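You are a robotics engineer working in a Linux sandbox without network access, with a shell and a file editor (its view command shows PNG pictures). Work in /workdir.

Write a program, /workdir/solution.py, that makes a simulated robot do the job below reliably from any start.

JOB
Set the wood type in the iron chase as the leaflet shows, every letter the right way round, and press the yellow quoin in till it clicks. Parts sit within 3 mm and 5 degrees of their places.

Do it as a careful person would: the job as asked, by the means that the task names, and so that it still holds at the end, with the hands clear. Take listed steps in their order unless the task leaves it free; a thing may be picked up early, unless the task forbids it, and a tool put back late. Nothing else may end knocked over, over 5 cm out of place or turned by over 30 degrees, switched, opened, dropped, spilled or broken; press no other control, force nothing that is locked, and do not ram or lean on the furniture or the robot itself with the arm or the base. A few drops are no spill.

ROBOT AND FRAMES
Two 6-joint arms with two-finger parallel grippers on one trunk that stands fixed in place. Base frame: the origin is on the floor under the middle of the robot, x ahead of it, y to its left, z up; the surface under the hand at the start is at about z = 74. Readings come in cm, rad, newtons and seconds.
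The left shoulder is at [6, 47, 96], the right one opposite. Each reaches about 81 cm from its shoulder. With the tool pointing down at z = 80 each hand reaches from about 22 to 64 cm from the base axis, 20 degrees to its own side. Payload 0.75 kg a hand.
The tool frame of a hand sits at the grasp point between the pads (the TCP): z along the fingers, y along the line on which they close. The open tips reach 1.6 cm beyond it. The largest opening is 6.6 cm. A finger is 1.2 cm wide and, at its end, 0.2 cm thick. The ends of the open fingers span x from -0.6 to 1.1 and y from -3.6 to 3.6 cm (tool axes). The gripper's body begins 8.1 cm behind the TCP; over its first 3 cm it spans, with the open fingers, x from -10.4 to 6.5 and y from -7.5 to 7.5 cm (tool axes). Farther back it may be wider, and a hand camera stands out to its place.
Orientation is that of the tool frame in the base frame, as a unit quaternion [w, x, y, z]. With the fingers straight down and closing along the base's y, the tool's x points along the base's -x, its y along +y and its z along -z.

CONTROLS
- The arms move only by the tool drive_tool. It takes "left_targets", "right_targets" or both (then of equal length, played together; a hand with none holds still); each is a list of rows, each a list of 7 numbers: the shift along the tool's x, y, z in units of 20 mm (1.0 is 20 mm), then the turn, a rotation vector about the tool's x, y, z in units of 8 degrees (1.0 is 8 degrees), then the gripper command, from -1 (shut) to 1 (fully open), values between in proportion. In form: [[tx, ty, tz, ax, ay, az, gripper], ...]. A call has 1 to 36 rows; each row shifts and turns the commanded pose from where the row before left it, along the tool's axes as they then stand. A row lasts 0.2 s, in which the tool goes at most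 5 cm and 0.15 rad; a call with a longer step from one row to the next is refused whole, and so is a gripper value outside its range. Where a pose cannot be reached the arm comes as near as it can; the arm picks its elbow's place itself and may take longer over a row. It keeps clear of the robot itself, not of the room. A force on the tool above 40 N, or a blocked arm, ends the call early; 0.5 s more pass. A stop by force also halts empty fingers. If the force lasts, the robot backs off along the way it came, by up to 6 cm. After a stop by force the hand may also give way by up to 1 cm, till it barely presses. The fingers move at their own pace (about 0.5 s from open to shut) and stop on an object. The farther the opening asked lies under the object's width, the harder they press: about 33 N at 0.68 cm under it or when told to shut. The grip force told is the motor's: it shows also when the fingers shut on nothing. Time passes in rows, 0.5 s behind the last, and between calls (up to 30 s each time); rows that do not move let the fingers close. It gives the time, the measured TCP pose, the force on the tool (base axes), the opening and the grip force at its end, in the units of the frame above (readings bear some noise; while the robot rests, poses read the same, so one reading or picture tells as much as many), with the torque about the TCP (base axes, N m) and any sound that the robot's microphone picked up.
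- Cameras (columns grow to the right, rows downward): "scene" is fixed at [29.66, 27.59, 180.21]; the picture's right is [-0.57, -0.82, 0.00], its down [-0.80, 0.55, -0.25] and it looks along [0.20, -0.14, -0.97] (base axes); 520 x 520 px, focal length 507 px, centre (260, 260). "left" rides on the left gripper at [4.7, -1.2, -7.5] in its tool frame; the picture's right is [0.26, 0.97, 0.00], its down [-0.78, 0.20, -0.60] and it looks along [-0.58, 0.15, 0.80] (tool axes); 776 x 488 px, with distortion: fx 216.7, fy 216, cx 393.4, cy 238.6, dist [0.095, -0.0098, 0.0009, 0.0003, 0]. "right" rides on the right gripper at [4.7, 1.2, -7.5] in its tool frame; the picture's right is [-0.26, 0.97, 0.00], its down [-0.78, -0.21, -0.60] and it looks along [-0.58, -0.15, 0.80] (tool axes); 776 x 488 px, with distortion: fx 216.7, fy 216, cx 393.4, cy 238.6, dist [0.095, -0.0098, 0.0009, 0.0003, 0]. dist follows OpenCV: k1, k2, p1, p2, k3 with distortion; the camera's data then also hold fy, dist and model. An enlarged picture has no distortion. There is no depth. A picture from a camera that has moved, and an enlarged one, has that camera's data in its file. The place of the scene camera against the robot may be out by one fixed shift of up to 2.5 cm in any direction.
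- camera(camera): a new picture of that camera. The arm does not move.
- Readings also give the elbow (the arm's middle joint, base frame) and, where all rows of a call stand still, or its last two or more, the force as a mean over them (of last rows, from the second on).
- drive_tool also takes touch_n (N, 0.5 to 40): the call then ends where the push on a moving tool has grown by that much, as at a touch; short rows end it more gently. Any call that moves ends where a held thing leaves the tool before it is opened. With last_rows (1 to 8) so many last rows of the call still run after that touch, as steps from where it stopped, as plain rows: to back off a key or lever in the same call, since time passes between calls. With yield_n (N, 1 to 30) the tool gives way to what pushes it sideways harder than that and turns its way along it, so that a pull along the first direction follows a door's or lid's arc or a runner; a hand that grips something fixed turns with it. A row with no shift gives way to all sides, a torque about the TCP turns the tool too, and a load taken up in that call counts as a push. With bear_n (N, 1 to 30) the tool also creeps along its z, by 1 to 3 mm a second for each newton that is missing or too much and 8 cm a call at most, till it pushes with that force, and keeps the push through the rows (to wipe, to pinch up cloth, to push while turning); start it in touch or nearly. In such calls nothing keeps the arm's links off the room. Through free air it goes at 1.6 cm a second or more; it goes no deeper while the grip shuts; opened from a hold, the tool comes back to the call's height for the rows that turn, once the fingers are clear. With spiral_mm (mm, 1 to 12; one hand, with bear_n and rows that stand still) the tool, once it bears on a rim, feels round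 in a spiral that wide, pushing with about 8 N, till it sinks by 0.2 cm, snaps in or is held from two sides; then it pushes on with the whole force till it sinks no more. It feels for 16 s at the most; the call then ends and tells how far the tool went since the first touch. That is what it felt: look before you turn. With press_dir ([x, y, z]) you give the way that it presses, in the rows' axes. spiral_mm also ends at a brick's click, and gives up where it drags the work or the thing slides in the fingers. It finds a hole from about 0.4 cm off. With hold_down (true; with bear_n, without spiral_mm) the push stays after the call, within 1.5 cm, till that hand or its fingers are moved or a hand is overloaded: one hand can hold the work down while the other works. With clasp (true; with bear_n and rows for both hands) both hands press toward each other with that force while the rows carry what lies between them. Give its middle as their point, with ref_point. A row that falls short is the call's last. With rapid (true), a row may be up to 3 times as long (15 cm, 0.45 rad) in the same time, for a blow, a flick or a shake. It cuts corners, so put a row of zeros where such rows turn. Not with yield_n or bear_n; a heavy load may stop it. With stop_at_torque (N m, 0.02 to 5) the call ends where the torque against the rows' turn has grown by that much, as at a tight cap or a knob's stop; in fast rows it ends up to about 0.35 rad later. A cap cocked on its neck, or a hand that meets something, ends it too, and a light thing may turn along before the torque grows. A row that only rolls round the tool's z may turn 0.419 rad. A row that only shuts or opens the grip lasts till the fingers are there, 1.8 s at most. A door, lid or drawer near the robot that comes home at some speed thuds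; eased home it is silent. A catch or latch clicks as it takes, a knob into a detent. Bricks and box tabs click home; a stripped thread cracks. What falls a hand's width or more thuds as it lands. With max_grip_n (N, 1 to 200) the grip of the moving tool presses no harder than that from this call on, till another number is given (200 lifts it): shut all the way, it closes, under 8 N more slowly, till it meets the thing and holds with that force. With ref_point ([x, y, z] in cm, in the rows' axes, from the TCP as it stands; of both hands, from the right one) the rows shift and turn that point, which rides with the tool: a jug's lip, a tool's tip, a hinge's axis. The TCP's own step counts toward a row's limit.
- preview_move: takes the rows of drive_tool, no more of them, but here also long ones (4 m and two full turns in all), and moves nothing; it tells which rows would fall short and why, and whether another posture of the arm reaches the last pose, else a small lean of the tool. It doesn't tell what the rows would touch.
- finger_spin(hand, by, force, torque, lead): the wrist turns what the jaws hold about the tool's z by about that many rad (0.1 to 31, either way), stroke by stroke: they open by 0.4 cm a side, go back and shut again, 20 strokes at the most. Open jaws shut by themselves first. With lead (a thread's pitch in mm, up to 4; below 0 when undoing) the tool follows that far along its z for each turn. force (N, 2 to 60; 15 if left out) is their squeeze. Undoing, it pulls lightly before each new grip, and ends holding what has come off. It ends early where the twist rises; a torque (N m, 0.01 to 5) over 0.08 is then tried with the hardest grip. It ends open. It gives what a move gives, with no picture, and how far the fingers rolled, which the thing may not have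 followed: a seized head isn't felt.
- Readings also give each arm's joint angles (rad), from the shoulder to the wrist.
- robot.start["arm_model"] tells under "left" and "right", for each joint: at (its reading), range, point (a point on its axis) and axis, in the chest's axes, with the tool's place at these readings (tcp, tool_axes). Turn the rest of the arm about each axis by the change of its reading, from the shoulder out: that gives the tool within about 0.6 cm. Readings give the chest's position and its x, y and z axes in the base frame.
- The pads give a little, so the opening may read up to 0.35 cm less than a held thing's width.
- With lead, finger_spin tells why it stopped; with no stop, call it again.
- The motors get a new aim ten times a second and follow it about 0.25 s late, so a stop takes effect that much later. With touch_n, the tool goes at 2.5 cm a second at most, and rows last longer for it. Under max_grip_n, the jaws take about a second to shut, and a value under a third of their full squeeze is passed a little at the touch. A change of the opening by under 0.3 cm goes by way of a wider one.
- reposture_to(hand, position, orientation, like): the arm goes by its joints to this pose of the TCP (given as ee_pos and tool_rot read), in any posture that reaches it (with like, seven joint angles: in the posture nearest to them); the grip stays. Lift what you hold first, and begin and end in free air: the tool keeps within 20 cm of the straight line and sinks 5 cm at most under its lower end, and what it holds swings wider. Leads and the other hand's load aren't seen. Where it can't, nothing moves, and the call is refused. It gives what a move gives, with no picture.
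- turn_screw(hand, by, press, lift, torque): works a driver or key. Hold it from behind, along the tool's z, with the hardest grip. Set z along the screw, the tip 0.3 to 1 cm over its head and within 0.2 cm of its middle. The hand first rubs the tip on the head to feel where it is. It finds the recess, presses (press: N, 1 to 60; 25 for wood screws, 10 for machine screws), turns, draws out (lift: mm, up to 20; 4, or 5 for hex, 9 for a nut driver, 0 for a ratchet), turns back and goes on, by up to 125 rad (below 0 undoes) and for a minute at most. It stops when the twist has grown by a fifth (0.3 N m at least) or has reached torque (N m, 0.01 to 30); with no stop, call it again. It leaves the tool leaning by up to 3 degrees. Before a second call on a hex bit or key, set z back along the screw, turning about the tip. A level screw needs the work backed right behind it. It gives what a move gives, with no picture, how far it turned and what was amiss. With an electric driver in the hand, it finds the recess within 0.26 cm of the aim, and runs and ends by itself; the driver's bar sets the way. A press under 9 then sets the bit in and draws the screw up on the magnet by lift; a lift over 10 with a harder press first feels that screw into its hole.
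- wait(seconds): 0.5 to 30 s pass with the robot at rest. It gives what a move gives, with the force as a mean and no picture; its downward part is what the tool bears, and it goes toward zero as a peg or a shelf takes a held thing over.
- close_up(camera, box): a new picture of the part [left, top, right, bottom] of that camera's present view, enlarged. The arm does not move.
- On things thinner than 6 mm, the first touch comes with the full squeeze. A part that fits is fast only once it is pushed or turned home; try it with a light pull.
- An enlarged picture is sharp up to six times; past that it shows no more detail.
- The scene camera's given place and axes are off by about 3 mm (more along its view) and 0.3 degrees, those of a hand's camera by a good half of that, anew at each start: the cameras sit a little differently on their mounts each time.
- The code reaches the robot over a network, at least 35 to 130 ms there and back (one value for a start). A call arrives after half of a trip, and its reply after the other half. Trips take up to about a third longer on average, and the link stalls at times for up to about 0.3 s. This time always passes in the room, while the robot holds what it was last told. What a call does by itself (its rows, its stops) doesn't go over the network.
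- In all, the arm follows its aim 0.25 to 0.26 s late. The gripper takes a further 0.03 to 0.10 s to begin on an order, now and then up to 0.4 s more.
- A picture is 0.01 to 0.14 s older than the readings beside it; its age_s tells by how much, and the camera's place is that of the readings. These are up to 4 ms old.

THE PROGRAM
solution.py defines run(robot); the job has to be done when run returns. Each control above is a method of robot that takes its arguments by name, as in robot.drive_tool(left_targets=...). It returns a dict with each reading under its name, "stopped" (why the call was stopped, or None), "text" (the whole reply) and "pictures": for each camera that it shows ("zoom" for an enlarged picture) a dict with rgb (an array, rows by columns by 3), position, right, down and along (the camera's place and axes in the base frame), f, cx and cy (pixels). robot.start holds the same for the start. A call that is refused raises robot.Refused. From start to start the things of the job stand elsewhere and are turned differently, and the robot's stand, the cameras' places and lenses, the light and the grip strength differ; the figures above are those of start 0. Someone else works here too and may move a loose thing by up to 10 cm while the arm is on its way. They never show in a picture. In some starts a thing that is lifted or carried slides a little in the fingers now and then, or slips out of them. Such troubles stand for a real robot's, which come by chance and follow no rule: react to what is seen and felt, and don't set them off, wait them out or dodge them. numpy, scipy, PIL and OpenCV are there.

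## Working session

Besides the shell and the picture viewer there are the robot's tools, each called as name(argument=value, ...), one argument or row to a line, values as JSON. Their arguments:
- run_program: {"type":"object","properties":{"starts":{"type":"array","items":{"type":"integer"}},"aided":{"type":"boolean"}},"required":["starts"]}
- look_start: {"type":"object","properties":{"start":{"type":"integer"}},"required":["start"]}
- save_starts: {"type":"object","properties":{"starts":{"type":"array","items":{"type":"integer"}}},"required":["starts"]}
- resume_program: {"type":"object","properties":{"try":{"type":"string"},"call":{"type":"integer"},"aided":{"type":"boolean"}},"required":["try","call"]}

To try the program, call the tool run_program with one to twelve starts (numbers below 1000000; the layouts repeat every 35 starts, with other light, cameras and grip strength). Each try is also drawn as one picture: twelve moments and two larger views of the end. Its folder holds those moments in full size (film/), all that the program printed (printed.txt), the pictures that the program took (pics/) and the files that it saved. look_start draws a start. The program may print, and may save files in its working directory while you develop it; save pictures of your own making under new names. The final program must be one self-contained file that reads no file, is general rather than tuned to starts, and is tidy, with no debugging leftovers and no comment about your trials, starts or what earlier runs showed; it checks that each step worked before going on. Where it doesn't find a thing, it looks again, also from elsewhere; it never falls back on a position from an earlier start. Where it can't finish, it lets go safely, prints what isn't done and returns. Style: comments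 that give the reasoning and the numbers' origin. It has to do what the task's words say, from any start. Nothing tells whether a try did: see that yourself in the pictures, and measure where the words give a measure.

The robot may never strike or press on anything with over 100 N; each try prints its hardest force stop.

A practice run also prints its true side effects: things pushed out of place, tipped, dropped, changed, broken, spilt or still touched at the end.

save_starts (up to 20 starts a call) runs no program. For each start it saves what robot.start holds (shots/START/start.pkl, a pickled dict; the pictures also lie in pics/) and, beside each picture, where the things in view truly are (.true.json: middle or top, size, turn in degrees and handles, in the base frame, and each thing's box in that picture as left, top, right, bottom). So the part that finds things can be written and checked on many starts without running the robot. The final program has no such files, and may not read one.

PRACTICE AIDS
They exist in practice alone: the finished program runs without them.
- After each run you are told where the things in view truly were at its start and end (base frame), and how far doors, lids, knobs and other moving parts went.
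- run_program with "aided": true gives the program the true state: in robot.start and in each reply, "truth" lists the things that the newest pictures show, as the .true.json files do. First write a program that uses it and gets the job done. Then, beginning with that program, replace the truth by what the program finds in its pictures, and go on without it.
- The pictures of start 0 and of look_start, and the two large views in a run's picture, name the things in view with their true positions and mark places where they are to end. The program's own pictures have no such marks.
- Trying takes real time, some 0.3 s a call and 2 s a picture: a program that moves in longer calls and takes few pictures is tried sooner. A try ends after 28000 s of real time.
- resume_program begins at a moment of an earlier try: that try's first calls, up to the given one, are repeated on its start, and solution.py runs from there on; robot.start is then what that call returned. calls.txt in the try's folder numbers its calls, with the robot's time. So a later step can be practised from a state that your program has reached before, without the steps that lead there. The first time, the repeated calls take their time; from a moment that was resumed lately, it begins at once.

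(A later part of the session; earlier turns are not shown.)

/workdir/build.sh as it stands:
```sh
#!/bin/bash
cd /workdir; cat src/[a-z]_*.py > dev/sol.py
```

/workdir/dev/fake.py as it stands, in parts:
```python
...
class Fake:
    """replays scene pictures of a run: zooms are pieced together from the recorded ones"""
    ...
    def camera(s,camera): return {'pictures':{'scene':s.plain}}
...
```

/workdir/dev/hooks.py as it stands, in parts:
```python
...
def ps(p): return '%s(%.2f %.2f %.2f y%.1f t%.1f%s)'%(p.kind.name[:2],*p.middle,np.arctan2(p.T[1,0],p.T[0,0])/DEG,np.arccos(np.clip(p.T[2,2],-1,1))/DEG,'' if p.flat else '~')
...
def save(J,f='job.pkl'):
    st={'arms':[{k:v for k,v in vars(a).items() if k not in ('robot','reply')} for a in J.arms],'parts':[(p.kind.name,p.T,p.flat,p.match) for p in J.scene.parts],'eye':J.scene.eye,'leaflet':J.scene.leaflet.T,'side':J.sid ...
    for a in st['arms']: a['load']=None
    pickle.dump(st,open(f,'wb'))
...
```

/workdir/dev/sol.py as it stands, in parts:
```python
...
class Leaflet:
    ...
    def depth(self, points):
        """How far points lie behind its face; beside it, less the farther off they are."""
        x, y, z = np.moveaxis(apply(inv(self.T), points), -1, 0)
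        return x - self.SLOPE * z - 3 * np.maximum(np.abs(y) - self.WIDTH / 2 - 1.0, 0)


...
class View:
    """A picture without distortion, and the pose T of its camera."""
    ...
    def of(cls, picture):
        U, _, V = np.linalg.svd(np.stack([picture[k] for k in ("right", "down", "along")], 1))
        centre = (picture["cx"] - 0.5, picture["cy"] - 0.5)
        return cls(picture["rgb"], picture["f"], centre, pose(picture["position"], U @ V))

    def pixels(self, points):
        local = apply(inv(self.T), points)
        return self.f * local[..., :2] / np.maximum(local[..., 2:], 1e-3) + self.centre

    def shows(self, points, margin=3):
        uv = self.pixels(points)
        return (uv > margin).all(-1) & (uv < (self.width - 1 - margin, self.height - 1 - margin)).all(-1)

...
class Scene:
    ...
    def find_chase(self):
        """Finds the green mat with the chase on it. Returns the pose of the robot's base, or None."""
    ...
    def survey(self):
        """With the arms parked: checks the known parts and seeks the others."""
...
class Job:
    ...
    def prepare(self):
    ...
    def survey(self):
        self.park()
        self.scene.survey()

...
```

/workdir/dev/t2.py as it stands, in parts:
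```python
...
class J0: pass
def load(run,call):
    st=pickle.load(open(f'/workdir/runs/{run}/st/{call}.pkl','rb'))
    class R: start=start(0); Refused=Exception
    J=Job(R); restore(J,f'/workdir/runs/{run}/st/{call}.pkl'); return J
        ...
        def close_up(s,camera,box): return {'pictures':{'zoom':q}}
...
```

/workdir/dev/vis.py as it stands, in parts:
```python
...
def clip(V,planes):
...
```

save_starts(
  starts=[100,101,102,103,104,105,106,107,108,109,110,111,112,113,114,115,116,117,118,119],
)

```text
shots/100: start.pkl, pics/000_scene.true.json, pics/000_right.true.json, pics/000_left.true.json
shots/101: start.pkl, pics/000_scene.true.json, pics/000_right.true.json, pics/000_left.true.json
shots/102: start.pkl, pics/000_scene.true.json, pics/000_right.true.json, pics/000_left.true.json
shots/103: start.pkl, pics/000_scene.true.json, pics/000_right.true.json, pics/000_left.true.json
shots/104: start.pkl, pics/000_scene.true.json, pics/000_right.true.json, pics/000_left.true.json
shots/105: start.pkl, pics/000_scene.true.json, pics/000_right.true.json, pics/000_left.true.json
shots/106: start.pkl, pics/000_scene.true.json, pics/000_right.true.json, pics/000_left.true.json
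shots/107: start.pkl, pics/000_scene.true.json, pics/000_right.true.json, pics/000_left.true.json
shots/108: start.pkl, pics/000_scene.true.json, pics/000_right.true.json, pics/000_left.true.json
shots/109: start.pkl, pics/000_scene.true.json, pics/000_right.true.json, pics/000_left.true.json
shots/110: start.pkl, pics/000_scene.true.json, pics/000_right.true.json, pics/000_left.true.json
shots/111: start.pkl, pics/000_scene.true.json, pics/000_right.true.json, pics/000_left.true.json
shots/112: start.pkl, pics/000_scene.true.json, pics/000_right.true.json, pics/000_left.true.json
shots/113: start.pkl, pics/000_scene.true.json, pics/000_right.true.json, pics/000_left.true.json
shots/114: start.pkl, pics/000_scene.true.json, pics/000_right.true.json, pics/000_left.true.json
shots/115: start.pkl, pics/000_scene.true.json, pics/000_right.true.json, pics/000_left.true.json
shots/116: start.pkl, pics/000_scene.true.json, pics/000_right.true.json, pics/000_left.true.json
shots/117: start.pkl, pics/000_scene.true.json, pics/000_right.true.json, pics/000_left.true.json
shots/118: start.pkl, pics/000_scene.true.json, pics/000_right.true.json, pics/000_left.true.json
shots/119: start.pkl, pics/000_scene.true.json, pics/000_right.true.json, pics/000_left.true.json
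```

save_starts(
  starts=[120,121,122,123,124,125,126,127,128,129,130,131,132,133,134,135,136,137,138,139],
)

```text
shots/120: start.pkl, pics/000_scene.true.json, pics/000_right.true.json, pics/000_left.true.json
shots/121: start.pkl, pics/000_scene.true.json, pics/000_right.true.json, pics/000_left.true.json
shots/122: start.pkl, pics/000_scene.true.json, pics/000_right.true.json, pics/000_left.true.json
shots/123: start.pkl, pics/000_scene.true.json, pics/000_right.true.json, pics/000_left.true.json
shots/124: start.pkl, pics/000_scene.true.json, pics/000_right.true.json, pics/000_left.true.json
shots/125: start.pkl, pics/000_scene.true.json, pics/000_right.true.json, pics/000_left.true.json
shots/126: start.pkl, pics/000_scene.true.json, pics/000_right.true.json, pics/000_left.true.json
shots/127: start.pkl, pics/000_scene.true.json, pics/000_right.true.json, pics/000_left.true.json
shots/128: start.pkl, pics/000_scene.true.json, pics/000_right.true.json, pics/000_left.true.json
shots/129: start.pkl, pics/000_scene.true.json, pics/000_right.true.json, pics/000_left.true.json
shots/130: start.pkl, pics/000_scene.true.json, pics/000_right.true.json, pics/000_left.true.json
shots/131: start.pkl, pics/000_scene.true.json, pics/000_right.true.json, pics/000_left.true.json
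shots/132: start.pkl, pics/000_scene.true.json, pics/000_right.true.json, pics/000_left.true.json
shots/133: start.pkl, pics/000_scene.true.json, pics/000_right.true.json, pics/000_left.true.json
shots/134: start.pkl, pics/000_scene.true.json, pics/000_right.true.json, pics/000_left.true.json
shots/135: start.pkl, pics/000_scene.true.json, pics/000_right.true.json, pics/000_left.true.json
shots/136: start.pkl, pics/000_scene.true.json, pics/000_right.true.json, pics/000_left.true.json
shots/137: start.pkl, pics/000_scene.true.json, pics/000_right.true.json, pics/000_left.true.json
shots/138: start.pkl, pics/000_scene.true.json, pics/000_right.true.json, pics/000_left.true.json
shots/139: start.pkl, pics/000_scene.true.json, pics/000_right.true.json, pics/000_left.true.json
```

save_starts(
  starts=[140,141,142,143,144,145,146,147,148,149,150,151,152,153,154,155,156,157,158,159],
)

```text
shots/140: start.pkl, pics/000_scene.true.json, pics/000_right.true.json, pics/000_left.true.json
shots/141: start.pkl, pics/000_scene.true.json, pics/000_right.true.json, pics/000_left.true.json
shots/142: start.pkl, pics/000_scene.true.json, pics/000_right.true.json, pics/000_left.true.json
shots/143: start.pkl, pics/000_scene.true.json, pics/000_right.true.json, pics/000_left.true.json
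shots/144: start.pkl, pics/000_scene.true.json, pics/000_right.true.json, pics/000_left.true.json
shots/145: start.pkl, pics/000_scene.true.json, pics/000_right.true.json, pics/000_left.true.json
shots/146: start.pkl, pics/000_scene.true.json, pics/000_right.true.json, pics/000_left.true.json
shots/147: start.pkl, pics/000_scene.true.json, pics/000_right.true.json, pics/000_left.true.json
shots/148: start.pkl, pics/000_scene.true.json, pics/000_right.true.json, pics/000_left.true.json
shots/149: start.pkl, pics/000_scene.true.json, pics/000_right.true.json, pics/000_left.true.json
shots/150: start.pkl, pics/000_scene.true.json, pics/000_right.true.json, pics/000_left.true.json
shots/151: start.pkl, pics/000_scene.true.json, pics/000_right.true.json, pics/000_left.true.json
shots/152: start.pkl, pics/000_scene.true.json, pics/000_right.true.json, pics/000_left.true.json
shots/153: start.pkl, pics/000_scene.true.json, pics/000_right.true.json, pics/000_left.true.json
shots/154: start.pkl, pics/000_scene.true.json, pics/000_right.true.json, pics/000_left.true.json
shots/155: start.pkl, pics/000_scene.true.json, pics/000_right.true.json, pics/000_left.true.json
shots/156: start.pkl, pics/000_scene.true.json, pics/000_right.true.json, pics/000_left.true.json
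shots/157: start.pkl, pics/000_scene.true.json, pics/000_right.true.json, pics/000_left.true.json
shots/158: start.pkl, pics/000_scene.true.json, pics/000_right.true.json, pics/000_left.true.json
shots/159: start.pkl, pics/000_scene.true.json, pics/000_right.true.json, pics/000_left.true.json
```

```bash
cd /workdir; python3 - <<'E'
import json,glob,numpy as np
from PIL import Image
out=[]
for s in range(100,160):
    j=json.load(open(f'shots/{s}/pics/000_scene.json'))
    p=np.array(j['position']); 
    d=np.array([[x,y,75] for x in (26,58) for y in (-40,40)])-p
    out.append((np.round(np.linalg.norm(d,axis=1).max()/(p[2]-75),2),s,s%35,np.round(p),round(j['f'])))
out.sort(key=lambda o:-o[0])
for o in out[:16]: print(o)
ims=[np.array(Image.open(f'shots/{o[1]}/pics/000_scene.png').convert('RGB').resize((390,390))) for o in out[:8]]
Image.fromarray(np.vstack([np.hstack(ims[:4]),np.hstack(ims[4:8])])).save('/tmp/v.png')
E
```

```text
(np.float64(2.21), 151, 11, array([ 17., -76., 138.]), 668)
(np.float64(2.19), 104, 34, array([ 14.,  78., 139.]), 570)
(np.float64(1.92), 134, 29, array([  14., -138.,  187.]), 714)
(np.float64(1.78), 114, 9, array([ 38.,  71., 151.]), 481)
(np.float64(1.58), 119, 14, array([-41., -86., 206.]), 714)
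(np.float64(1.57), 103, 33, array([-24.,  66., 186.]), 714)
(np.float64(1.57), 110, 5, array([-20., -97., 205.]), 714)
(np.float64(1.3), 112, 7, array([ 15.,  34., 177.]), 518)
(np.float64(1.29), 100, 30, array([ 27.,  36., 176.]), 488)
(np.float64(1.29), 133, 28, array([ 22.,  34., 177.]), 538)
(np.float64(1.29), 152, 12, array([ 23.,  32., 174.]), 559)
(np.float64(1.27), 158, 18, array([  7.,  48., 204.]), 714)
(np.float64(1.27), 159, 19, array([ 20.,  30., 177.]), 488)
(np.float64(1.26), 137, 32, array([ 26.,  30., 177.]), 502)
(np.float64(1.26), 145, 5, array([ 21.,  34., 185.]), 520)
(np.float64(1.26), 154, 14, array([ 22., -27., 174.]), 518)
```

View /tmp/v.png

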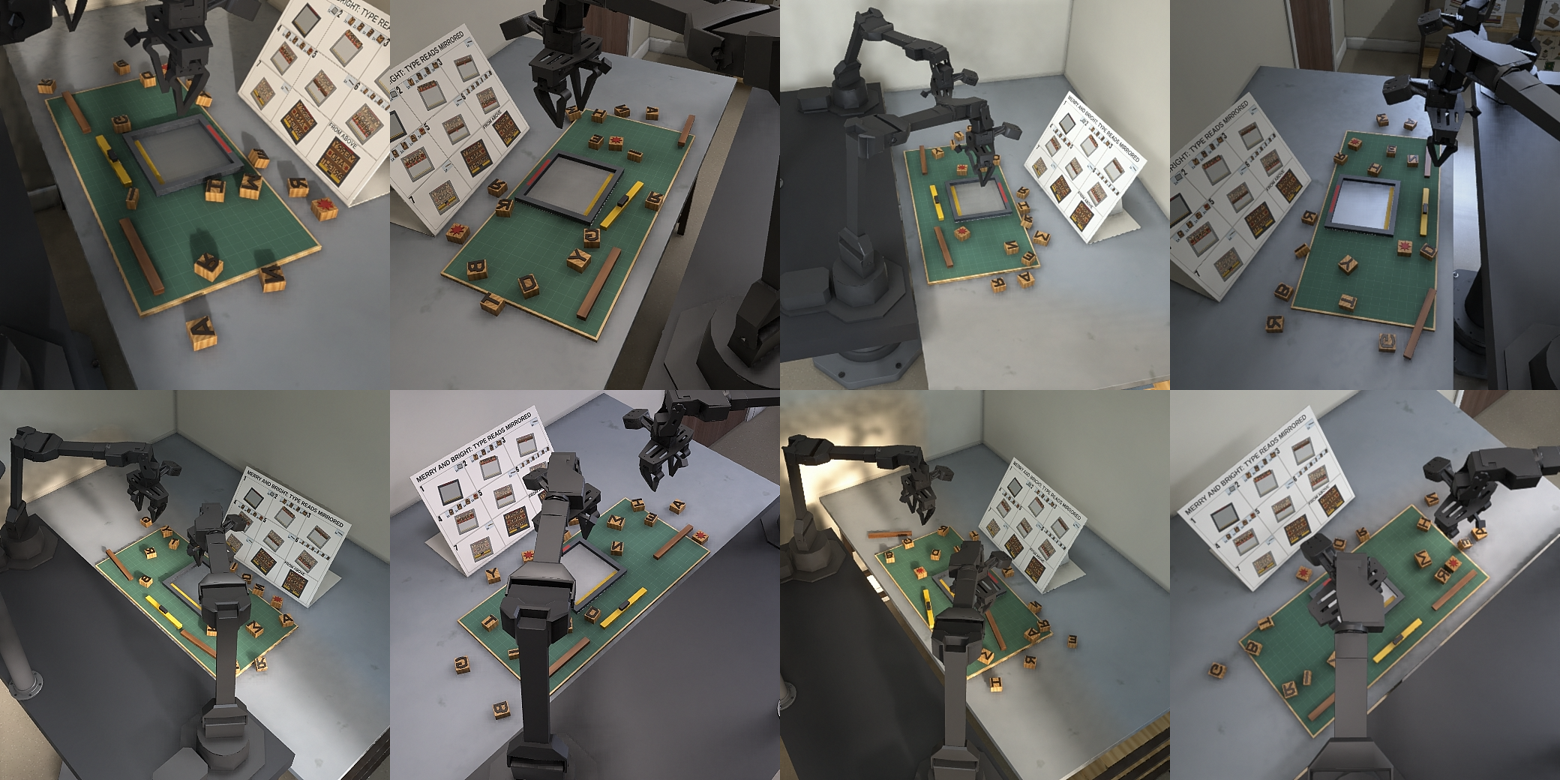

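```bash
cd /workdir/dev; cat > t4.py <<'E'
from fake import *
R=Fake('/workdir/runs/026_start58',0,15,1); S=Scene(R); S.find_chase(); t=time.time()
Scene.in_sight=lambda self,view,spots:[s for s in spots if self.leaflet.depth(s)<-1]
mb=sol.match_block
def mb2(view,spot,known,kinds,turns,leans):
    p=mb(view,spot,known,kinds,turns,leans)
    print('  spot',spot,len(kinds),len(turns),len(leans),p and (ps(p),'%.2f %.2f %.1f'%(p.match,p.purity,p.score)))
    return p
sol.match_block=mb2
S.survey(); print(R.n,S.leads,time.time()-t)
E
OMP_NUM_THREADS=1 python3 t4.py 2>&1 | cut -c1-900; grep -n "D(" /workdir/runs/026_start58/log.txt | head -12 | cut -c1-250
```

```text
   1 chase (array([46.95, -3.77, 74.9 ]), array([0.  , 0.  , 0.18])) (np.float64(0.8306063522617901), 1039, np.float64(0.8825396825396825), 945)
  spot [  4.   -14.25   1.  ] 13 1 1 ('M(4.01 -14.26 1.31 y-134.2 t7.3~)', '0.58 0.91 6.7')
  spot [  4.   -14.25   1.  ] 13 1 8 ('Y(3.73 -14.33 1.55 y118.7 t17.6~)', '0.41 0.98 4.7')
  spot [  4.   -14.25   1.  ] 13 5 1 ('M(4.01 -14.22 1.30 y-134.5 t180.0)', '0.89 0.90 12.6')
  spot [-13.25  38.25   1.  ] 13 1 1 ('T(-13.11 39.85 0.10 y121.9 t0.0)', '0.54 0.91 4.5')
  spot [-13.25  38.25   1.  ] 13 1 8 ('T(-13.30 38.94 0.64 y104.6 t16.4~)', '0.51 0.98 4.0')
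  spot [-13.25  38.25   1.  ] 13 5 1 ('T(-13.16 39.34 0.40 y121.1 t180.0)', '0.68 0.89 6.0')
  spot [15.25 -0.5   1.  ] 13 1 1 ('T(15.71 0.75 0.10 y103.4 t0.0)', '0.51 0.94 4.7')
  spot [15.25 -0.5   1.  ] 13 1 8 ('D(15.91 0.81 0.10 y105.1 t0.0)', '0.47 0.96 4.2')
  spot [15.25 -0.5   1.  ] 13 5 1 ('D(15.57 0.08 0.63 y-80.0 t172.8~)', '0.66 0.88 6.5')
  spot [-11.5  17.    1. ] 13 1 1 ('T(-11.48 17.21 1.00 y156.6 t0.0)', '0.56 0.92 4.8')
  spot [-11.5  17.    1. ] 13 1 8 ('Y(-11.77 15.96 1.60 y80.4 t23.3~)', '0.50 0.94 3.9')
  spot [-11.5  17.    1. ] 13 5 1 ('E(-11.55 16.83 1.30 y-18.6 t180.0)', '0.68 0.87 6.0')
  spot [19.5  22.75  1.  ] 13 1 1 ('*(20.29 25.02 0.10 y75.9 t0.0)', '0.60 0.91 5.1')
  spot [19.5  22.75  1.  ] 13 1 8 ('*(19.72 23.39 0.67 y72.6 t18.5~)', '0.66 0.92 5.0')
  spot [19.5  22.75  1.  ] 13 5 1 ('D(19.96 24.13 0.59 y166.4 t171.6~)', '0.85 0.75 6.7')
  spot [  6.5  -25.75   1.  ] 13 1 1 ('A(6.63 -25.51 1.00 y-159.3 t0.0)', '0.67 0.92 7.2')
  spot [  6.5  -25.75   1.  ] 13 1 8 ('H(6.31 -25.82 1.59 y8.1 t15.9~)', '0.46 0.93 4.6')
  spot [  6.5  -25.75   1.  ] 13 5 1 ('Y(6.54 -25.85 1.30 y110.6 t180.0)', '0.66 0.92 7.8')
  spot [-10.  -16.5   1. ] 13 1 1 ('R(-10.01 -16.20 1.00 y127.5 t0.0)', '0.64 0.91 5.4')
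  spot [-10.  -16.5   1. ] 13 1 8 ('E(-10.00 -16.49 1.36 y131.7 t9.3~)', '0.50 0.93 4.0')
  spot [-10.  -16.5   1. ] 13 5 1 ('T(-10.24 -16.62 1.30 y-52.4 t180.0)', '0.70 0.77 5.7')
  spot [ -2.5  -23.25   1.  ] 13 1 1 ('H(-2.28 -22.91 1.00 y71.5 t0.0)', '0.72 0.95 5.9')
  spot [ -2.5  -23.25   1.  ] 13 1 8 ('Y(-2.28 -22.90 1.00 y-108.2 t0.0)', '0.56 0.88 4.4')
  spot [ -2.5  -23.25   1.  ] 13 5 1 ('H(-2.48 -23.53 1.70 y-153.8 t90.0)', '0.90 0.92 8.6')
  spot [-12.25 -11.25   1.  ] 13 1 1 ('Y(-12.30 -11.22 1.36 y87.3 t10.6~)', '0.50 0.88 3.9')
  spot [-12.25 -11.25   1.  ] 13 1 8 ('Y(-12.39 -10.88 1.32 y95.2 t9.8~)', '0.39 0.72 2.8')
  spot [-12.25 -11.25   1.  ] 13 5 1 ('A(-12.20 -10.67 1.80 y118.5 t90.0)', '0.41 0.72 3.4')
  spot [ 13.   -12.75   1.  ] 13 1 1 ('T(13.31 -12.28 0.40 y43.6 t9.1~)', '0.46 0.86 3.1')
  spot [ 13.   -12.75   1.  ] 13 1 8 ('E(13.13 -12.67 0.86 y-132.5 t22.7~)', '0.50 0.91 3.2')
  spot [ 13.   -12.75   1.  ] 13 5 1 ('T(13.01 -12.76 0.89 y45.4 t160.5~)', '0.64 0.94 4.7')
  spot [-6.5 36.5  1. ] 13 1 1 ('E(-6.36 37.14 0.53 y83.4 t14.4~)', '0.49 0.91 2.7')
  spot [-6.5 36.5  1. ] 13 1 8 ('T(-6.39 36.70 0.66 y83.3 t16.5~)', '0.42 0.94 2.6')
  spot [-6.5 36.5  1. ] 13 5 1 ('I(-6.34 37.90 0.17 y-83.4 t94.8~)', '0.66 0.97 4.5')
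  spot [12.5  18.75  1.  ] 13 1 1 ('E(12.37 19.72 0.37 y113.6 t12.5~)', '0.30 0.84 2.1')
  spot [12.5  18.75  1.  ] 13 1 8 ('T(12.16 19.18 0.80 y-4.4 t26.5~)', '0.44 0.97 3.5')
  spot [12.5  18.75  1.  ] 13 5 1 ('T(12.05 19.05 0.79 y106.7 t165.3~)', '0.46 0.86 3.5')
  spot [ 5.5 28.5  1. ] 13 1 1 ('T(5.86 29.81 1.00 y25.7 t0.0)', '0.44 0.87 3.3')
  spot [ 5.5 28.5  1. ] 13 1 8 ('Y(5.62 29.38 1.38 y108.7 t9.7~)', '0.47 0.82 3.7')
  spot [ 5.5 28.5  1. ] 13 5 1 ('T(5.69 29.09 1.49 y-163.7 t170.2~)', '0.64 0.93 5.3')
  spot [-13.25  -4.     1.  ] 13 1 1 ('I(-12.75 -5.71 1.32 y110.6 t23.4~)', '0.33 1.00 1.7')
  spot [-13.25  -4.     1.  ] 13 1 8 ('I(-12.85 -4.72 1.68 y118.3 t24.8~)', '0.34 0.72 1.9')
  spot [-13.25  -4.     1.  ] 13 5 1 ('A(-12.86 -7.44 1.80 y100.9 t90.0)', '0.35 0.66 2.4')
  spot [-16.5   5.5   1. ] 13 1 1 ('I(-16.48 4.92 1.44 y113.5 t20.7~)', '0.36 0.97 1.9')
  spot [-16.5   5.5   1. ] 13 1 8 ('I(-16.13 4.95 1.71 y118.1 t26.3~)', '0.40 0.66 2.1')
  spot [-16.5   5.5   1. ] 13 5 1 ('I(-16.46 4.88 1.47 y-67.5 t159.5~)', '0.63 0.98 4.2')
  spot [ -6.75 -36.25   1.  ] 13 1 1 ('*(-6.45 -34.88 0.10 y9.3 t0.0)', '0.79 0.89 7.4')
  spot [ -6.75 -36.25   1.  ] 13 1 8 ('*(-6.43 -35.17 0.57 y-2.1 t17.1~)', '0.41 0.86 3.4')
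  spot [ -6.75 -36.25   1.  ] 13 5 1 ('R(-6.49 -35.27 0.40 y8.9 t180.0)', '0.68 0.62 5.1')
  spot [ 6.25 32.25  1.  ] 13 1 1 ('Y(5.61 29.49 1.34 y111.9 t7.9~)', '0.50 0.93 4.5')
  spot [ 6.25 32.25  1.  ] 13 1 8 ('M(5.44 28.90 1.73 y7.5 t18.6~)', '0.45 0.94 3.9')
  spot [ 6.25 32.25  1.  ] 13 5 1 ('B(5.67 29.52 1.30 y30.4 t180.0)', '0.73 0.97 7.4')
  spot [-0.5 27.   1. ] 13 1 1 ('I(-0.49 26.79 1.00 y87.8 t0.0)', '0.46 0.89 1.9')
  spot [-0.5 27.   1. ] 13 1 8 ('I(-0.77 25.57 1.49 y81.1 t20.5~)', '0.40 0.89 1.6')
  spot [-0.5 27.   1. ] 13 5 1 ('I(-0.57 26.43 1.30 y87.8 t180.0)', '0.70 0.88 3.3')
  spot [  6.   -31.25   1.  ] 13 1 1 ('H(6.15 -32.11 1.21 y-2.3 t8.2~)', '0.64 0.81 3.4')
  spot [  6.   -31.25   1.  ] 13 1 8 ('N(6.49 -31.54 0.43 y2.9 t8.1~)', '0.63 0.93 4.0')
  spot [  6.   -31.25   1.  ] 13 5 1 ('E(6.49 -31.77 0.40 y-0.5 t180.0)', '0.66 0.81 4.1')
  spot [-13.25  38.25   1.  ] 5 1 1 ('G(-13.10 39.20 0.57 y-74.3 t14.7~)', '0.55 0.91 4.5')
  spot [-13.25  38.25   1.  ] 5 1 8 ('G(-13.13 38.70 0.72 y-116.2 t20.7~)', '0.46 0.89 3.7')
  spot [-13.25  38.25   1.  ] 5 5 1 ('R(-13.34 38.95 0.61 y-53.5 t172.2~)', '0.50 0.72 3.9')
  spot [15.25 -0.5   1.  ] 4 1 1 ('R(15.90 0.80 0.10 y101.5 t0.0)', '0.53 0.89 4.6')
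  spot [15.25 -0.5   1.  ] 4 1 8 ('R(15.60 0.13 0.58 y96.5 t11.5~)', '0.62 0.90 5.5')
  spot [15.25 -0.5   1.  ] 4 5 1 ('R(15.56 0.00 0.67 y99.4 t171.1~)', '0.66 0.83 6.3')
  spot [-12.25 -10.75   1.  ] 4 1 1 ('R(-12.20 -11.16 1.26 y-4.1 t7.8~)', '0.48 0.92 3.4')
  spot [-12.25 -10.75   1.  ] 4 1 8 ('*(-12.21 -11.22 1.37 y-3.3 t10.1~)', '0.40 0.82 2.7')
  spot [-12.25 -10.75   1.  ] 4 5 1 ('A(-12.20 -10.64 1.80 y117.9 t90.0)', '0.36 0.72 3.0')
  spot [ 13.   -12.75   1.  ] 4 1 1 ('N(13.03 -12.04 0.53 y44.8 t15.5~)', '0.20 0.68 1.1')
  spot [ 13.   -12.75   1.  ] 4 1 8 ('R(13.04 -12.72 0.92 y-125.5 t24.4~)', '0.32 0.74 1.7')
  spot [ 13.   -12.75   1.  ] 4 5 1 ('R(13.08 -13.08 0.99 y45.9 t160.2~)', '0.61 0.64 3.6')
  spot [-6.5 36.5  1. ] 3 1 1 ('N(-6.02 38.00 0.10 y86.8 t0.0)', '0.23 0.55 1.0')
  spot [-6.5 36.5  1. ] 3 1 8 ('A(-6.35 35.87 1.18 y161.4 t29.8~)', '0.26 0.58 1.1')
  spot [-6.5 36.5  1. ] 3 5 1 ('N(-6.10 37.44 0.40 y80.7 t180.0)', '0.46 0.50 2.2')
  spot [12.5  18.75  1.  ] 2 1 1 ('A(12.34 19.82 0.64 y170.2 t17.3~)', '0.35 0.83 2.5')
  spot [12.5  18.75  1.  ] 2 1 8 ('*(12.08 19.06 0.94 y82.4 t27.1~)', '0.47 0.91 3.6')
  spot [12.5  18.75  1.  ] 2 5 1 ('A(12.15 19.58 0.40 y-11.6 t180.0)', '0.40 0.61 2.5')
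  spot [-13.5   -3.25   1.  ] 1 1 1 ('A(-12.96 -4.08 1.00 y-177.3 t0.0)', '0.10 0.33 0.4')
  spot [-13.5   -3.25   1.  ] 1 1 8 ('A(-12.59 -5.14 1.76 y177.0 t26.2~)', '0.10 0.39 0.5')
  spot [-13.5   -3.25   1.  ] 1 5 1 ('A(-12.97 -5.94 2.17 y110.1 t113.4~)', '0.49 0.79 3.8')
  25 survey 18 missing ['quoin'] st:100/0 st:69/0 M:88/0 E:67/0 D:84/0 Y:65/0 T:70/0 H:89/0 *:79/0 B:73/0 I:70/0 G:55/0 R:66/0 R:48/0 R:61/0 N:45/0 *:46/0 A:48/0
  25   poses st(-16.53 -21.49 0.58 y0.1 t0.0) st(-12.54 26.23 0.57 y68.1 t0.0) M(4.01 -14.22 1.30 y-134.5 t180.0) E(-11.55 16.83 1.30 y-18.6 t180.0) D(19.96 24.13 0.59 y166.4 t171.6~) Y(6.54 -25.85 1.30 y110.6 t180.0) T(-10.24 -16.62 1.30 y-52.4 t180.0) H(-2.48 -23.53 1.70 y-153.8 t90.0) *(-6.45 -34.88 0.10 y9.3 t0.0) B(5.67 29.52 1.30 y30.4 t180.0) I(-0.57 26.43 1.30 y87.8 t180.0) G(-13.10 39.20 0.57 y-74.3 t14.7~) R(15.56 0.00 0.67 y99.4 t171.1~) R(-12.20 -11.16 1.26 y-4.1 t7.8~) R(13.08 -13.08 0.99 y45.9 t160.2~) N(-6.10 37.44 0.40 y80.7 t180.0) *(12.08 19.06 0.94 y82.4 t27.1~) A(-12.97 -5.94 2.17 y110.1 t113.4~)
11 [array([-16.5,   5.5,   1. ]), array([  6.25, -31.25,   1.  ]), array([10.5 ,  0.25,  1.  ]), array([11. , 14.5,  1. ])] 24.366274118423462
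101: 328   poses st(-16.53 -21.55 0.57 y-0.0 t0.0) qu(-14.65 0.35 0.55 y18.6 t0.0) M(4.01 -14.26 1.30 y-134.3 t180.0) R(-1.09 -16.51 1.00 y29.7 t0.0) A(6.63 -25.55 1.00 y-159.3 t0.0) H(-2.30 -22.96 1.00 y70.9 t0.0) R(-12.21 -10.89 1.00 y-1.2 t0.0) E(
268: 539 > take D(-6.49 37.34 0.40 y-90.2 t180.0) #302
270: 543 look 77 l ok 0.96/171 0.00/0 ch [0.09 0.08 0.05] corr 0.01 0.02 D(-6.07 37.81 0.40 y-91.1 t180.0) 0.83
275: 551 look 78 l ok 0.98/138 0.00/0 ch [0.09 0.08 0.05] corr 0.01 0.01 D(-6.44 37.91 4.71 y-90.4 t172.8~) 0.80
279: 562 look 79 l ok 0.98/452 0.99/316 ch [0.09 0.06 0.07] corr 0.01 0.06 D(-3.89 -2.60 5.28 y179.2 t132.0~) 0.98
283: 570 REREAD D(-3.89 -3.01 1.70 y-179.9 t90.0~) 0.2804878048780488 -> T(-3.60 -1.54 1.63 y-179.4 t91.2~) 0.9764705882352941
284: 570 FORGET D(-3.89 -3.01 1.70 y-179.9 t90.0~) 0.2804878048780488
285: 570 look 80 l ok 0.98/473 0.98/429 ch [ 0.1   0.09 -0.11] corr 0.00 0.03 D(-3.89 -3.01 1.70 y-179.9 t90.0~) 0.28 LOST
371: 724   poses st(-8.46 -16.36 0.58 y90.7 t0.0) qu(-14.59 0.34 0.55 y18.4 t0.0) M(-17.62 -5.98 1.00 y-149.8 t0.0) R(3.63 -18.04 1.00 y-149.7 t0.0) A(6.62 -25.56 1.00 y-159.0 t0.0) H(-2.31 -22.91 1.00 y70.6 t0.0) R(6.13 3.64 1.30 y0.2 t0.0) E(5.97 -
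428: 800 > take D(5.94 6.48 1.60 y88.8 t180.0) #477
430: 805 REREAD D(5.88 6.52 1.21 y88.2 t174.8) 0.734375 -> Y(5.56 6.57 1.43 y-1.4 t1.7~) 0.9603174603174603
431: 805 FORGET D(5.88 6.52 1.21 y88.2 t174.8) 0.734375
```

```bash
cd /workdir; ./build.sh; cat > dev/g3.py <<'E'
from sol import *
def run(robot):
    J=Job(robot); J.prepare(); S=J.scene
    plain=View.of(robot.camera(camera='scene')['pictures']['scene']); plain.T=S.eye
    boxes=[]
    pts=np.array([(x,y,1.) for x in np.arange(-22,28,2.) for y in np.arange(-48,49,2.)])
    uv=plain.pixels(pts[plain.shows(pts,0)&(S.leaflet.depth(pts)<0)])
    size=100
    for u in np.arange(uv[:,0].min()-5,uv[:,0].max(),size-6):
        for v in np.arange(uv[:,1].min()-5,uv[:,1].max(),size-6):
            a,b=np.clip((u,v),0,520-size)
            if ((uv>(a+3,b+3))&(uv<(a+size-3,b+size-3))).all(1).any():
                robot.close_up(camera='scene',box=[float(a),float(b),float(a+size),float(b+size)])
E
echo g3 > dev/which
```

```text
(no output)
```

save_starts(
  starts=[58,55],
)

```text
shots/58: start.pkl, pics/000_scene.true.json, pics/000_right.true.json, pics/000_left.true.json
shots/55: start.pkl, pics/000_scene.true.json, pics/000_right.true.json, pics/000_left.true.json
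```

run_program(
  starts=[151,104,134,114,119,103,110,58],
)

```text
start 151: the program ran to its end; ended at 14 s after 38 calls; force stops 0; side effects: none; picture: runs/031_start151/film.png
truly, at the start (base frame, cm): letter m block middle [55.5, -19.6, 76.1], turned -130.0 degrees; letter e block middle [61.3, -12.6, 75.5], turned -8.0 degrees; letter r block middle [29.4, 32.8, 75.2], turned -122.0 degrees; letter r block middle [40.2, -33.3, 76.1], turned -150.0 degrees; letter y block middle [60.5, 11.7, 75.8], turned 162.0 degrees; spacing strip middle [32.7, 18.8, 75.5], turned 92.0 degrees; star ornament middle [64.9, -29.5, 75.2], turned 174.0 degrees; letter a block middle [34.4, -42.9, 75.2], turned 85.0 degrees; letter n block middle [48.4, -38.9, 75.2], turned -106.0 degrees; letter d block middle [51.8, 24.3, 76.1], turned 0.0 degrees; star ornament middle [57.4, 26.0, 76.1], turned 14.0 degrees; spacing strip middle [31.5, -26.0, 75.5], turned -90.0 degrees; letter b block middle [48.4, 34.0, 75.2], turned 11.0 degrees; letter r block middle [63.7, -22.7, 75.2], turned 67.0 degrees; letter i block middle [34.6, -13.6, 76.1], turned -31.0 degrees; letter g block middle [40.1, 9.2, 76.1], turned -95.0 degrees
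truly, at the end (base frame, cm): letter m block middle [55.5, -19.6, 76.1], turned -130.0 degrees; letter e block middle [61.3, -12.6, 75.5], turned -8.0 degrees; letter r block middle [29.4, 32.8, 75.2], turned -122.0 degrees; letter r block middle [40.2, -33.3, 76.1], turned -150.0 degrees; letter y block middle [60.5, 11.7, 75.8], turned 162.0 degrees; spacing strip middle [32.7, 18.8, 75.5], turned 92.0 degrees; star ornament middle [64.9, -29.5, 75.2], turned 174.0 degrees; letter a block middle [34.4, -42.9, 75.2], turned 85.0 degrees; letter n block middle [48.4, -38.9, 75.2], turned -106.0 degrees; letter d block middle [51.8, 24.3, 76.1], turned 0.0 degrees; star ornament middle [57.4, 26.0, 76.1], turned 14.0 degrees; spacing strip middle [31.5, -26.0, 75.5], turned -90.0 degrees; letter b block middle [48.4, 34.0, 75.2], turned 11.0 degrees; letter r block middle [63.7, -22.7, 75.2], turned 67.0 degrees; letter i block middle [34.6, -13.6, 76.1], turned -31.0 degrees; letter g block middle [40.1, 9.2, 76.1], turned -95.0 degrees

start 104: the program ran to its end; ended at 13 s after 28 calls; force stops 0; side effects: none; picture: runs/031_start104/film.png
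truly, at the start (base frame, cm): letter m block middle [61.0, -11.6, 75.7], turned -49.0 degrees; letter e block middle [49.4, -1.3, 76.1], turned 177.0 degrees; letter r block middle [57.3, 28.6, 76.1], turned -163.0 degrees; letter r block middle [29.2, 13.2, 76.1], turned -1.0 degrees; letter y block middle [36.9, 34.7, 76.1], turned -98.0 degrees; spacing strip middle [31.5, 37.0, 75.5], turned -90.0 degrees; star ornament middle [44.6, -2.9, 76.1], turned 17.0 degrees; letter a block middle [41.2, -21.6, 75.2], turned 108.0 degrees; letter n block middle [49.2, -19.0, 75.2], turned -38.0 degrees; letter d block middle [42.5, 43.7, 76.1], turned 50.0 degrees; star ornament middle [62.4, 38.2, 75.2], turned -173.0 degrees; spacing strip middle [30.2, -17.3, 75.4], turned -86.0 degrees; letter b block middle [52.9, 44.6, 76.1], turned -53.0 degrees; letter r block middle [62.9, 23.2, 75.2], turned -5.0 degrees; letter i block middle [38.5, -0.1, 76.1], turned -93.0 degrees; letter g block middle [37.0, 28.6, 76.1], turned -156.0 degrees
truly, at the end (base frame, cm): letter m block middle [61.0, -11.6, 75.7], turned -49.0 degrees; letter e block middle [49.4, -1.3, 76.1], turned 177.0 degrees; letter r block middle [57.3, 28.6, 76.1], turned -163.0 degrees; letter r block middle [29.2, 13.2, 76.1], turned -1.0 degrees; letter y block middle [36.9, 34.7, 76.1], turned -98.0 degrees; spacing strip middle [31.5, 37.0, 75.5], turned -90.0 degrees; star ornament middle [44.6, -2.9, 76.1], turned 17.0 degrees; letter a block middle [41.2, -21.6, 75.2], turned 108.0 degrees; letter n block middle [49.2, -19.0, 75.2], turned -38.0 degrees; letter d block middle [42.5, 43.7, 76.1], turned 50.0 degrees; star ornament middle [62.4, 38.2, 75.2], turned -173.0 degrees; spacing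 strip middle [30.2, -17.3, 75.4], turned -86.0 degrees; letter b block middle [52.9, 44.6, 76.1], turned -53.0 degrees; letter r block middle [62.9, 23.2, 75.2], turned -5.0 degrees; letter i block middle [38.5, -0.1, 76.1], turned -93.0 degrees; letter g block middle [37.0, 28.6, 76.1], turned -156.0 degrees

start 134: the program ran to its end; ended at 12 s after 19 calls; force stops 0; side effects: none; picture: runs/031_start134/film.png
truly, at the start (base frame, cm): letter m block middle [57.9, -31.2, 75.2], turned 144.0 degrees; letter e block middle [51.6, -39.2, 76.1], turned -50.0 degrees; letter r block middle [58.2, -9.7, 75.2], turned 134.0 degrees; letter r block middle [55.5, -23.8, 75.8], turned 155.0 degrees; letter y block middle [34.2, 17.0, 76.1], turned -161.0 degrees; spacing strip middle [28.7, 14.8, 75.5], turned 87.0 degrees; star ornament middle [35.1, -25.4, 76.1], turned -154.0 degrees; letter a block middle [48.9, -45.8, 75.2], turned -167.0 degrees; letter n block middle [47.9, -33.9, 76.1], turned -86.0 degrees; letter d block middle [53.6, 8.8, 76.1], turned 163.0 degrees; star ornament middle [40.9, 5.5, 76.1], turned -15.0 degrees; spacing strip middle [28.8, -29.0, 75.5], turned -85.0 degrees; letter b block middle [47.6, 5.7, 76.1], turned -88.0 degrees; letter r block middle [41.1, -46.1, 75.2], turned -84.0 degrees; letter i block middle [40.3, 21.1, 76.1], turned 177.0 degrees; letter g block middle [49.2, 30.9, 75.2], turned 76.0 degrees
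truly, at the end (base frame, cm): letter m block middle [57.9, -31.2, 75.2], turned 144.0 degrees; letter e block middle [51.6, -39.2, 76.1], turned -50.0 degrees; letter r block middle [58.2, -9.7, 75.2], turned 134.0 degrees; letter r block middle [55.5, -23.8, 75.8], turned 155.0 degrees; letter y block middle [34.2, 17.0, 76.1], turned -161.0 degrees; spacing strip middle [28.7, 14.8, 75.5], turned 87.0 degrees; star ornament middle [35.1, -25.4, 76.1], turned -154.0 degrees; letter a block middle [48.9, -45.8, 75.2], turned -167.0 degrees; letter n block middle [47.9, -33.9, 76.1], turned -86.0 degrees; letter d block middle [53.6, 8.8, 76.1], turned 163.0 degrees; star ornament middle [40.9, 5.5, 76.1], turned -15.0 degrees; spacing strip middle [28.8, -29.0, 75.5], turned -85.0 degrees; letter b block middle [47.6, 5.7, 76.1], turned -88.0 degrees; letter r block middle [41.1, -46.1, 75.2], turned -84.0 degrees; letter i block middle [40.3, 21.1, 76.1], turned 177.0 degrees; letter g block middle [49.2, 30.9, 75.2], turned 76.0 degrees

start 114: the program ran to its end; ended at 12 s after 25 calls; force stops 0; side effects: none; picture: runs/031_start114/film.png
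truly, at the start (base frame, cm): letter m block middle [48.1, -33.7, 75.2], turned -67.0 degrees; letter e block middle [43.1, -16.9, 76.1], turned -1.0 degrees; letter r block middle [61.6, 41.7, 75.2], turned -79.0 degrees; letter r block middle [58.2, -11.0, 76.1], turned 68.0 degrees; letter y block middle [48.7, 25.5, 76.1], turned -33.0 degrees; spacing strip middle [30.7, 36.3, 75.5], turned 74.0 degrees; star ornament middle [55.0, -18.4, 76.1], turned -110.0 degrees; letter a block middle [38.3, -32.9, 75.2], turned 67.0 degrees; letter n block middle [36.2, -13.5, 76.1], turned 6.0 degrees; letter d block middle [29.9, 18.7, 76.1], turned 63.0 degrees; star ornament middle [35.8, 18.6, 76.1], turned 3.0 degrees; spacing strip middle [31.5, -16.0, 75.5], turned -90.0 degrees; letter b block middle [62.0, 34.2, 75.2], turned 76.0 degrees; letter r block middle [61.8, 12.4, 75.2], turned -102.0 degrees; letter i block middle [60.8, 23.0, 75.7], turned -50.0 degrees; letter g block middle [37.3, 41.8, 75.2], turned 96.0 degrees
truly, at the end (base frame, cm): letter m block middle [48.1, -33.7, 75.2], turned -67.0 degrees; letter e block middle [43.1, -16.9, 76.1], turned -1.0 degrees; letter r block middle [61.6, 41.7, 75.2], turned -79.0 degrees; letter r block middle [58.2, -11.0, 76.1], turned 68.0 degrees; letter y block middle [48.7, 25.5, 76.1], turned -33.0 degrees; spacing strip middle [30.7, 36.3, 75.5], turned 74.0 degrees; star ornament middle [55.0, -18.4, 76.1], turned -110.0 degrees; letter a block middle [38.3, -32.9, 75.2], turned 67.0 degrees; letter n block middle [36.2, -13.5, 76.1], turned 6.0 degrees; letter d block middle [29.9, 18.7, 76.1], turned 63.0 degrees; star ornament middle [35.8, 18.6, 76.1], turned 3.0 degrees; spacing strip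 middle [31.5, -16.0, 75.5], turned -90.0 degrees; letter b block middle [62.0, 34.2, 75.2], turned 76.0 degrees; letter r block middle [61.8, 12.4, 75.2], turned -102.0 degrees; letter i block middle [60.8, 23.0, 75.7], turned -50.0 degrees; letter g block middle [37.3, 41.8, 75.2], turned 96.0 degrees

start 119: the program ran to its end; ended at 12 s after 21 calls; force stops 0; side effects: none; picture: runs/031_start119/film.png
truly, at the start (base frame, cm): letter m block middle [42.7, -23.7, 76.1], turned -93.0 degrees; letter e block middle [28.2, -29.3, 76.1], turned 152.0 degrees; letter r block middle [39.9, 23.7, 76.1], turned -111.0 degrees; letter r block middle [32.9, -15.4, 76.1], turned -138.0 degrees; letter y block middle [51.2, 28.6, 76.1], turned -109.0 degrees; spacing strip middle [28.6, 26.8, 75.5], turned -98.0 degrees; star ornament middle [56.4, -20.6, 75.6], turned -59.0 degrees; letter a block middle [52.5, -27.9, 76.1], turned -26.0 degrees; letter n block middle [55.7, -13.2, 75.7], turned 34.0 degrees; letter d block middle [56.7, -6.7, 75.2], turned -144.0 degrees; star ornament middle [56.2, 17.2, 75.6], turned -166.0 degrees; spacing strip middle [26.7, -17.6, 75.5], turned -83.0 degrees; letter b block middle [30.4, 14.3, 76.1], turned 15.0 degrees; letter r block middle [34.9, -33.7, 75.6], turned 148.0 degrees; letter i block middle [57.1, -0.3, 75.2], turned -67.0 degrees; letter g block middle [49.8, 38.5, 75.2], turned 2.0 degrees
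truly, at the end (base frame, cm): letter m block middle [42.7, -23.7, 76.1], turned -93.0 degrees; letter e block middle [28.2, -29.3, 76.1], turned 152.0 degrees; letter r block middle [39.9, 23.7, 76.1], turned -111.0 degrees; letter r block middle [32.9, -15.4, 76.1], turned -138.0 degrees; letter y block middle [51.2, 28.6, 76.1], turned -109.0 degrees; spacing strip middle [28.6, 26.8, 75.5], turned -98.0 degrees; star ornament middle [56.4, -20.6, 75.6], turned -59.0 degrees; letter a block middle [52.5, -27.9, 76.1], turned -26.0 degrees; letter n block middle [55.7, -13.2, 75.7], turned 34.0 degrees; letter d block middle [56.7, -6.7, 75.2], turned -144.0 degrees; star ornament middle [56.2, 17.2, 75.6], turned -166.0 degrees; spacing strip middle [26.7, -17.6, 75.5], turned -83.0 degrees; letter b block middle [30.4, 14.3, 76.1], turned 15.0 degrees; letter r block middle [34.9, -33.7, 75.6], turned 148.0 degrees; letter i block middle [57.1, -0.3, 75.2], turned -67.0 degrees; letter g block middle [49.8, 38.5, 75.2], turned 2.0 degrees

start 103: the program ran to its end; ended at 14 s after 27 calls; force stops 0; side effects: none; picture: runs/031_start103/film.png
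truly, at the start (base frame, cm): letter m block middle [48.4, -20.5, 76.1], turned -156.0 degrees; letter e block middle [41.9, -28.5, 76.1], turned -167.0 degrees; letter r block middle [33.0, 14.8, 76.1], turned 48.0 degrees; letter r block middle [59.2, -13.5, 75.2], turned -120.0 degrees; letter y block middle [59.1, 16.8, 75.2], turned -115.0 degrees; spacing strip middle [26.5, 22.0, 75.5], turned -90.0 degrees; star ornament middle [27.6, -33.3, 75.2], turned -90.0 degrees; letter a block middle [40.3, -39.1, 75.2], turned -86.0 degrees; letter n block middle [41.3, -13.2, 76.1], turned -144.0 degrees; letter d block middle [30.5, 7.9, 76.1], turned 11.0 degrees; star ornament middle [57.1, 5.7, 75.2], turned 151.0 degrees; spacing strip middle [31.9, -26.6, 75.5], turned -89.0 degrees; letter b block middle [27.5, 40.5, 75.2], turned -27.0 degrees; letter r block middle [56.0, -6.4, 75.6], turned -177.0 degrees; letter i block middle [35.8, 28.9, 76.1], turned -32.0 degrees; letter g block middle [43.1, 39.5, 75.2], turned -121.0 degrees
truly, at the end (base frame, cm): letter m block middle [48.4, -20.5, 76.1], turned -156.0 degrees; letter e block middle [41.9, -28.5, 76.1], turned -167.0 degrees; letter r block middle [33.0, 14.8, 76.1], turned 48.0 degrees; letter r block middle [59.2, -13.5, 75.2], turned -120.0 degrees; letter y block middle [59.1, 16.8, 75.2], turned -115.0 degrees; spacing strip middle [26.5, 22.0, 75.5], turned -90.0 degrees; star ornament middle [27.6, -33.3, 75.2], turned -90.0 degrees; letter a block middle [40.3, -39.1, 75.2], turned -86.0 degrees; letter n block middle [41.3, -13.2, 76.1], turned -144.0 degrees; letter d block middle [30.5, 7.9, 76.1], turned 11.0 degrees; star ornament middle [57.1, 5.7, 75.2], turned 151.0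 degrees; spacing strip middle [31.9, -26.6, 75.5], turned -89.0 degrees; letter b block middle [27.5, 40.5, 75.2], turned -27.0 degrees; letter r block middle [56.0, -6.4, 75.6], turned -177.0 degrees; letter i block middle [35.8, 28.9, 76.1], turned -32.0 degrees; letter g block middle [43.1, 39.5, 75.2], turned -121.0 degrees

start 110: the program ran to its end; ended at 11 s after 19 calls; force stops 0; side effects: none; picture: runs/031_start110/film.png
truly, at the start (base frame, cm): letter m block middle [35.9, -13.1, 76.1], turned 115.0 degrees; letter e block middle [62.2, -22.4, 75.2], turned -43.0 degrees; letter r block middle [55.0, 45.1, 76.1], turned -61.0 degrees; letter r block middle [46.5, -21.8, 75.2], turned 46.0 degrees; letter y block middle [63.3, 14.1, 75.2], turned 79.0 degrees; spacing strip middle [37.6, 55.4, 74.6], turned -26.0 degrees; star ornament middle [36.8, -0.4, 76.1], turned -138.0 degrees; letter a block middle [52.7, -14.2, 76.1], turned 101.0 degrees; letter n block middle [60.9, -4.8, 75.7], turned -172.0 degrees; letter d block middle [45.9, 34.7, 76.1], turned -43.0 degrees; star ornament middle [36.7, 29.3, 76.1], turned 178.0 degrees; spacing strip middle [44.5, -5.8, 75.5], turned 75.0 degrees; letter b block middle [31.3, 42.3, 76.1], turned 161.0 degrees; letter r block middle [58.1, -13.1, 76.1], turned -107.0 degrees; letter i block middle [53.6, 32.2, 76.1], turned -7.0 degrees; letter g block middle [40.3, 45.7, 76.1], turned -94.0 degrees
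truly, at the end (base frame, cm): letter m block middle [35.9, -13.1, 76.1], turned 115.0 degrees; letter e block middle [62.2, -22.4, 75.2], turned -43.0 degrees; letter r block middle [55.0, 45.1, 76.1], turned -61.0 degrees; letter r block middle [46.5, -21.8, 75.2], turned 46.0 degrees; letter y block middle [63.3, 14.1, 75.2], turned 79.0 degrees; spacing strip middle [37.6, 55.4, 74.6], turned -26.0 degrees; star ornament middle [36.8, -0.4, 76.1], turned -138.0 degrees; letter a block middle [52.7, -14.2, 76.1], turned 101.0 degrees; letter n block middle [60.9, -4.8, 75.7], turned -172.0 degrees; letter d block middle [45.9, 34.7, 76.1], turned -43.0 degrees; star ornament middle [36.7, 29.3, 76.1], turned 178.0 degrees; spacing strip middle [44.5, -5.8, 75.5], turned 75.0 degrees; letter b block middle [31.3, 42.3, 76.1], turned 161.0 degrees; letter r block middle [58.1, -13.1, 76.1], turned -107.0 degrees; letter i block middle [53.6, 32.2, 76.1], turned -7.0 degrees; letter g block middle [40.3, 45.7, 76.1], turned -94.0 degrees

start 58: the program ran to its end; ended at 12 s after 25 calls; force stops 0; side effects: none; picture: runs/031_start58/film.png
truly, at the start (base frame, cm): letter m block middle [52.1, -18.5, 76.1], turned 135.0 degrees; letter e block middle [61.2, -16.9, 75.6], turned 131.0 degrees; letter r block middle [63.8, -3.8, 75.2], turned 13.0 degrees; letter r block middle [38.0, -20.7, 76.1], turned 38.0 degrees; letter y block middle [53.7, 25.5, 76.1], turned 118.0 degrees; spacing strip middle [35.4, 21.5, 75.5], turned -22.0 degrees; star ornament middle [41.6, -39.3, 75.2], turned -171.0 degrees; letter a block middle [54.6, -30.0, 76.1], turned 111.0 degrees; letter n block middle [54.2, -36.4, 76.1], turned 90.0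 degrees; letter d block middle [34.9, 35.2, 75.2], turned -152.0 degrees; star ornament middle [68.2, 20.4, 75.2], turned -15.0 degrees; spacing strip middle [31.5, -26.0, 75.5], turned -90.0 degrees; letter b block middle [36.6, 12.7, 76.1], turned 69.0 degrees; letter r block middle [35.8, -15.4, 76.1], turned -92.0 degrees; letter i block middle [47.4, 22.2, 76.1], turned -3.0 degrees; letter g block middle [60.2, 14.8, 75.8], turned 85.0 degrees
truly, at the end (base frame, cm): letter m block middle [52.1, -18.5, 76.1], turned 135.0 degrees; letter e block middle [61.2, -16.9, 75.6], turned 131.0 degrees; letter r block middle [63.8, -3.8, 75.2], turned 13.0 degrees; letter r block middle [38.0, -20.7, 76.1], turned 38.0 degrees; letter y block middle [53.7, 25.5, 76.1], turned 118.0 degrees; spacing strip middle [35.4, 21.5, 75.5], turned -22.0 degrees; star ornament middle [41.6, -39.3, 75.2], turned -171.0 degrees; letter a block middle [54.6, -30.0, 76.1], turned 111.0 degrees; letter n block middle [54.2, -36.4, 76.1], turned 90.0 degrees; letter d block middle [34.9, 35.2, 75.2], turned -152.0 degrees; star ornament middle [68.2, 20.4, 75.2], turned -15.0 degrees; spacing strip middle [31.5, -26.0, 75.5], turned -90.0 degrees; letter b block middle [36.6, 12.7, 76.1], turned 69.0 degrees; letter r block middle [35.8, -15.4, 76.1], turned -92.0 degrees; letter i block middle [47.4, 22.2, 76.1], turned -3.0 degrees; letter g block middle [60.2, 14.8, 75.8], turned 85.0 degrees
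```

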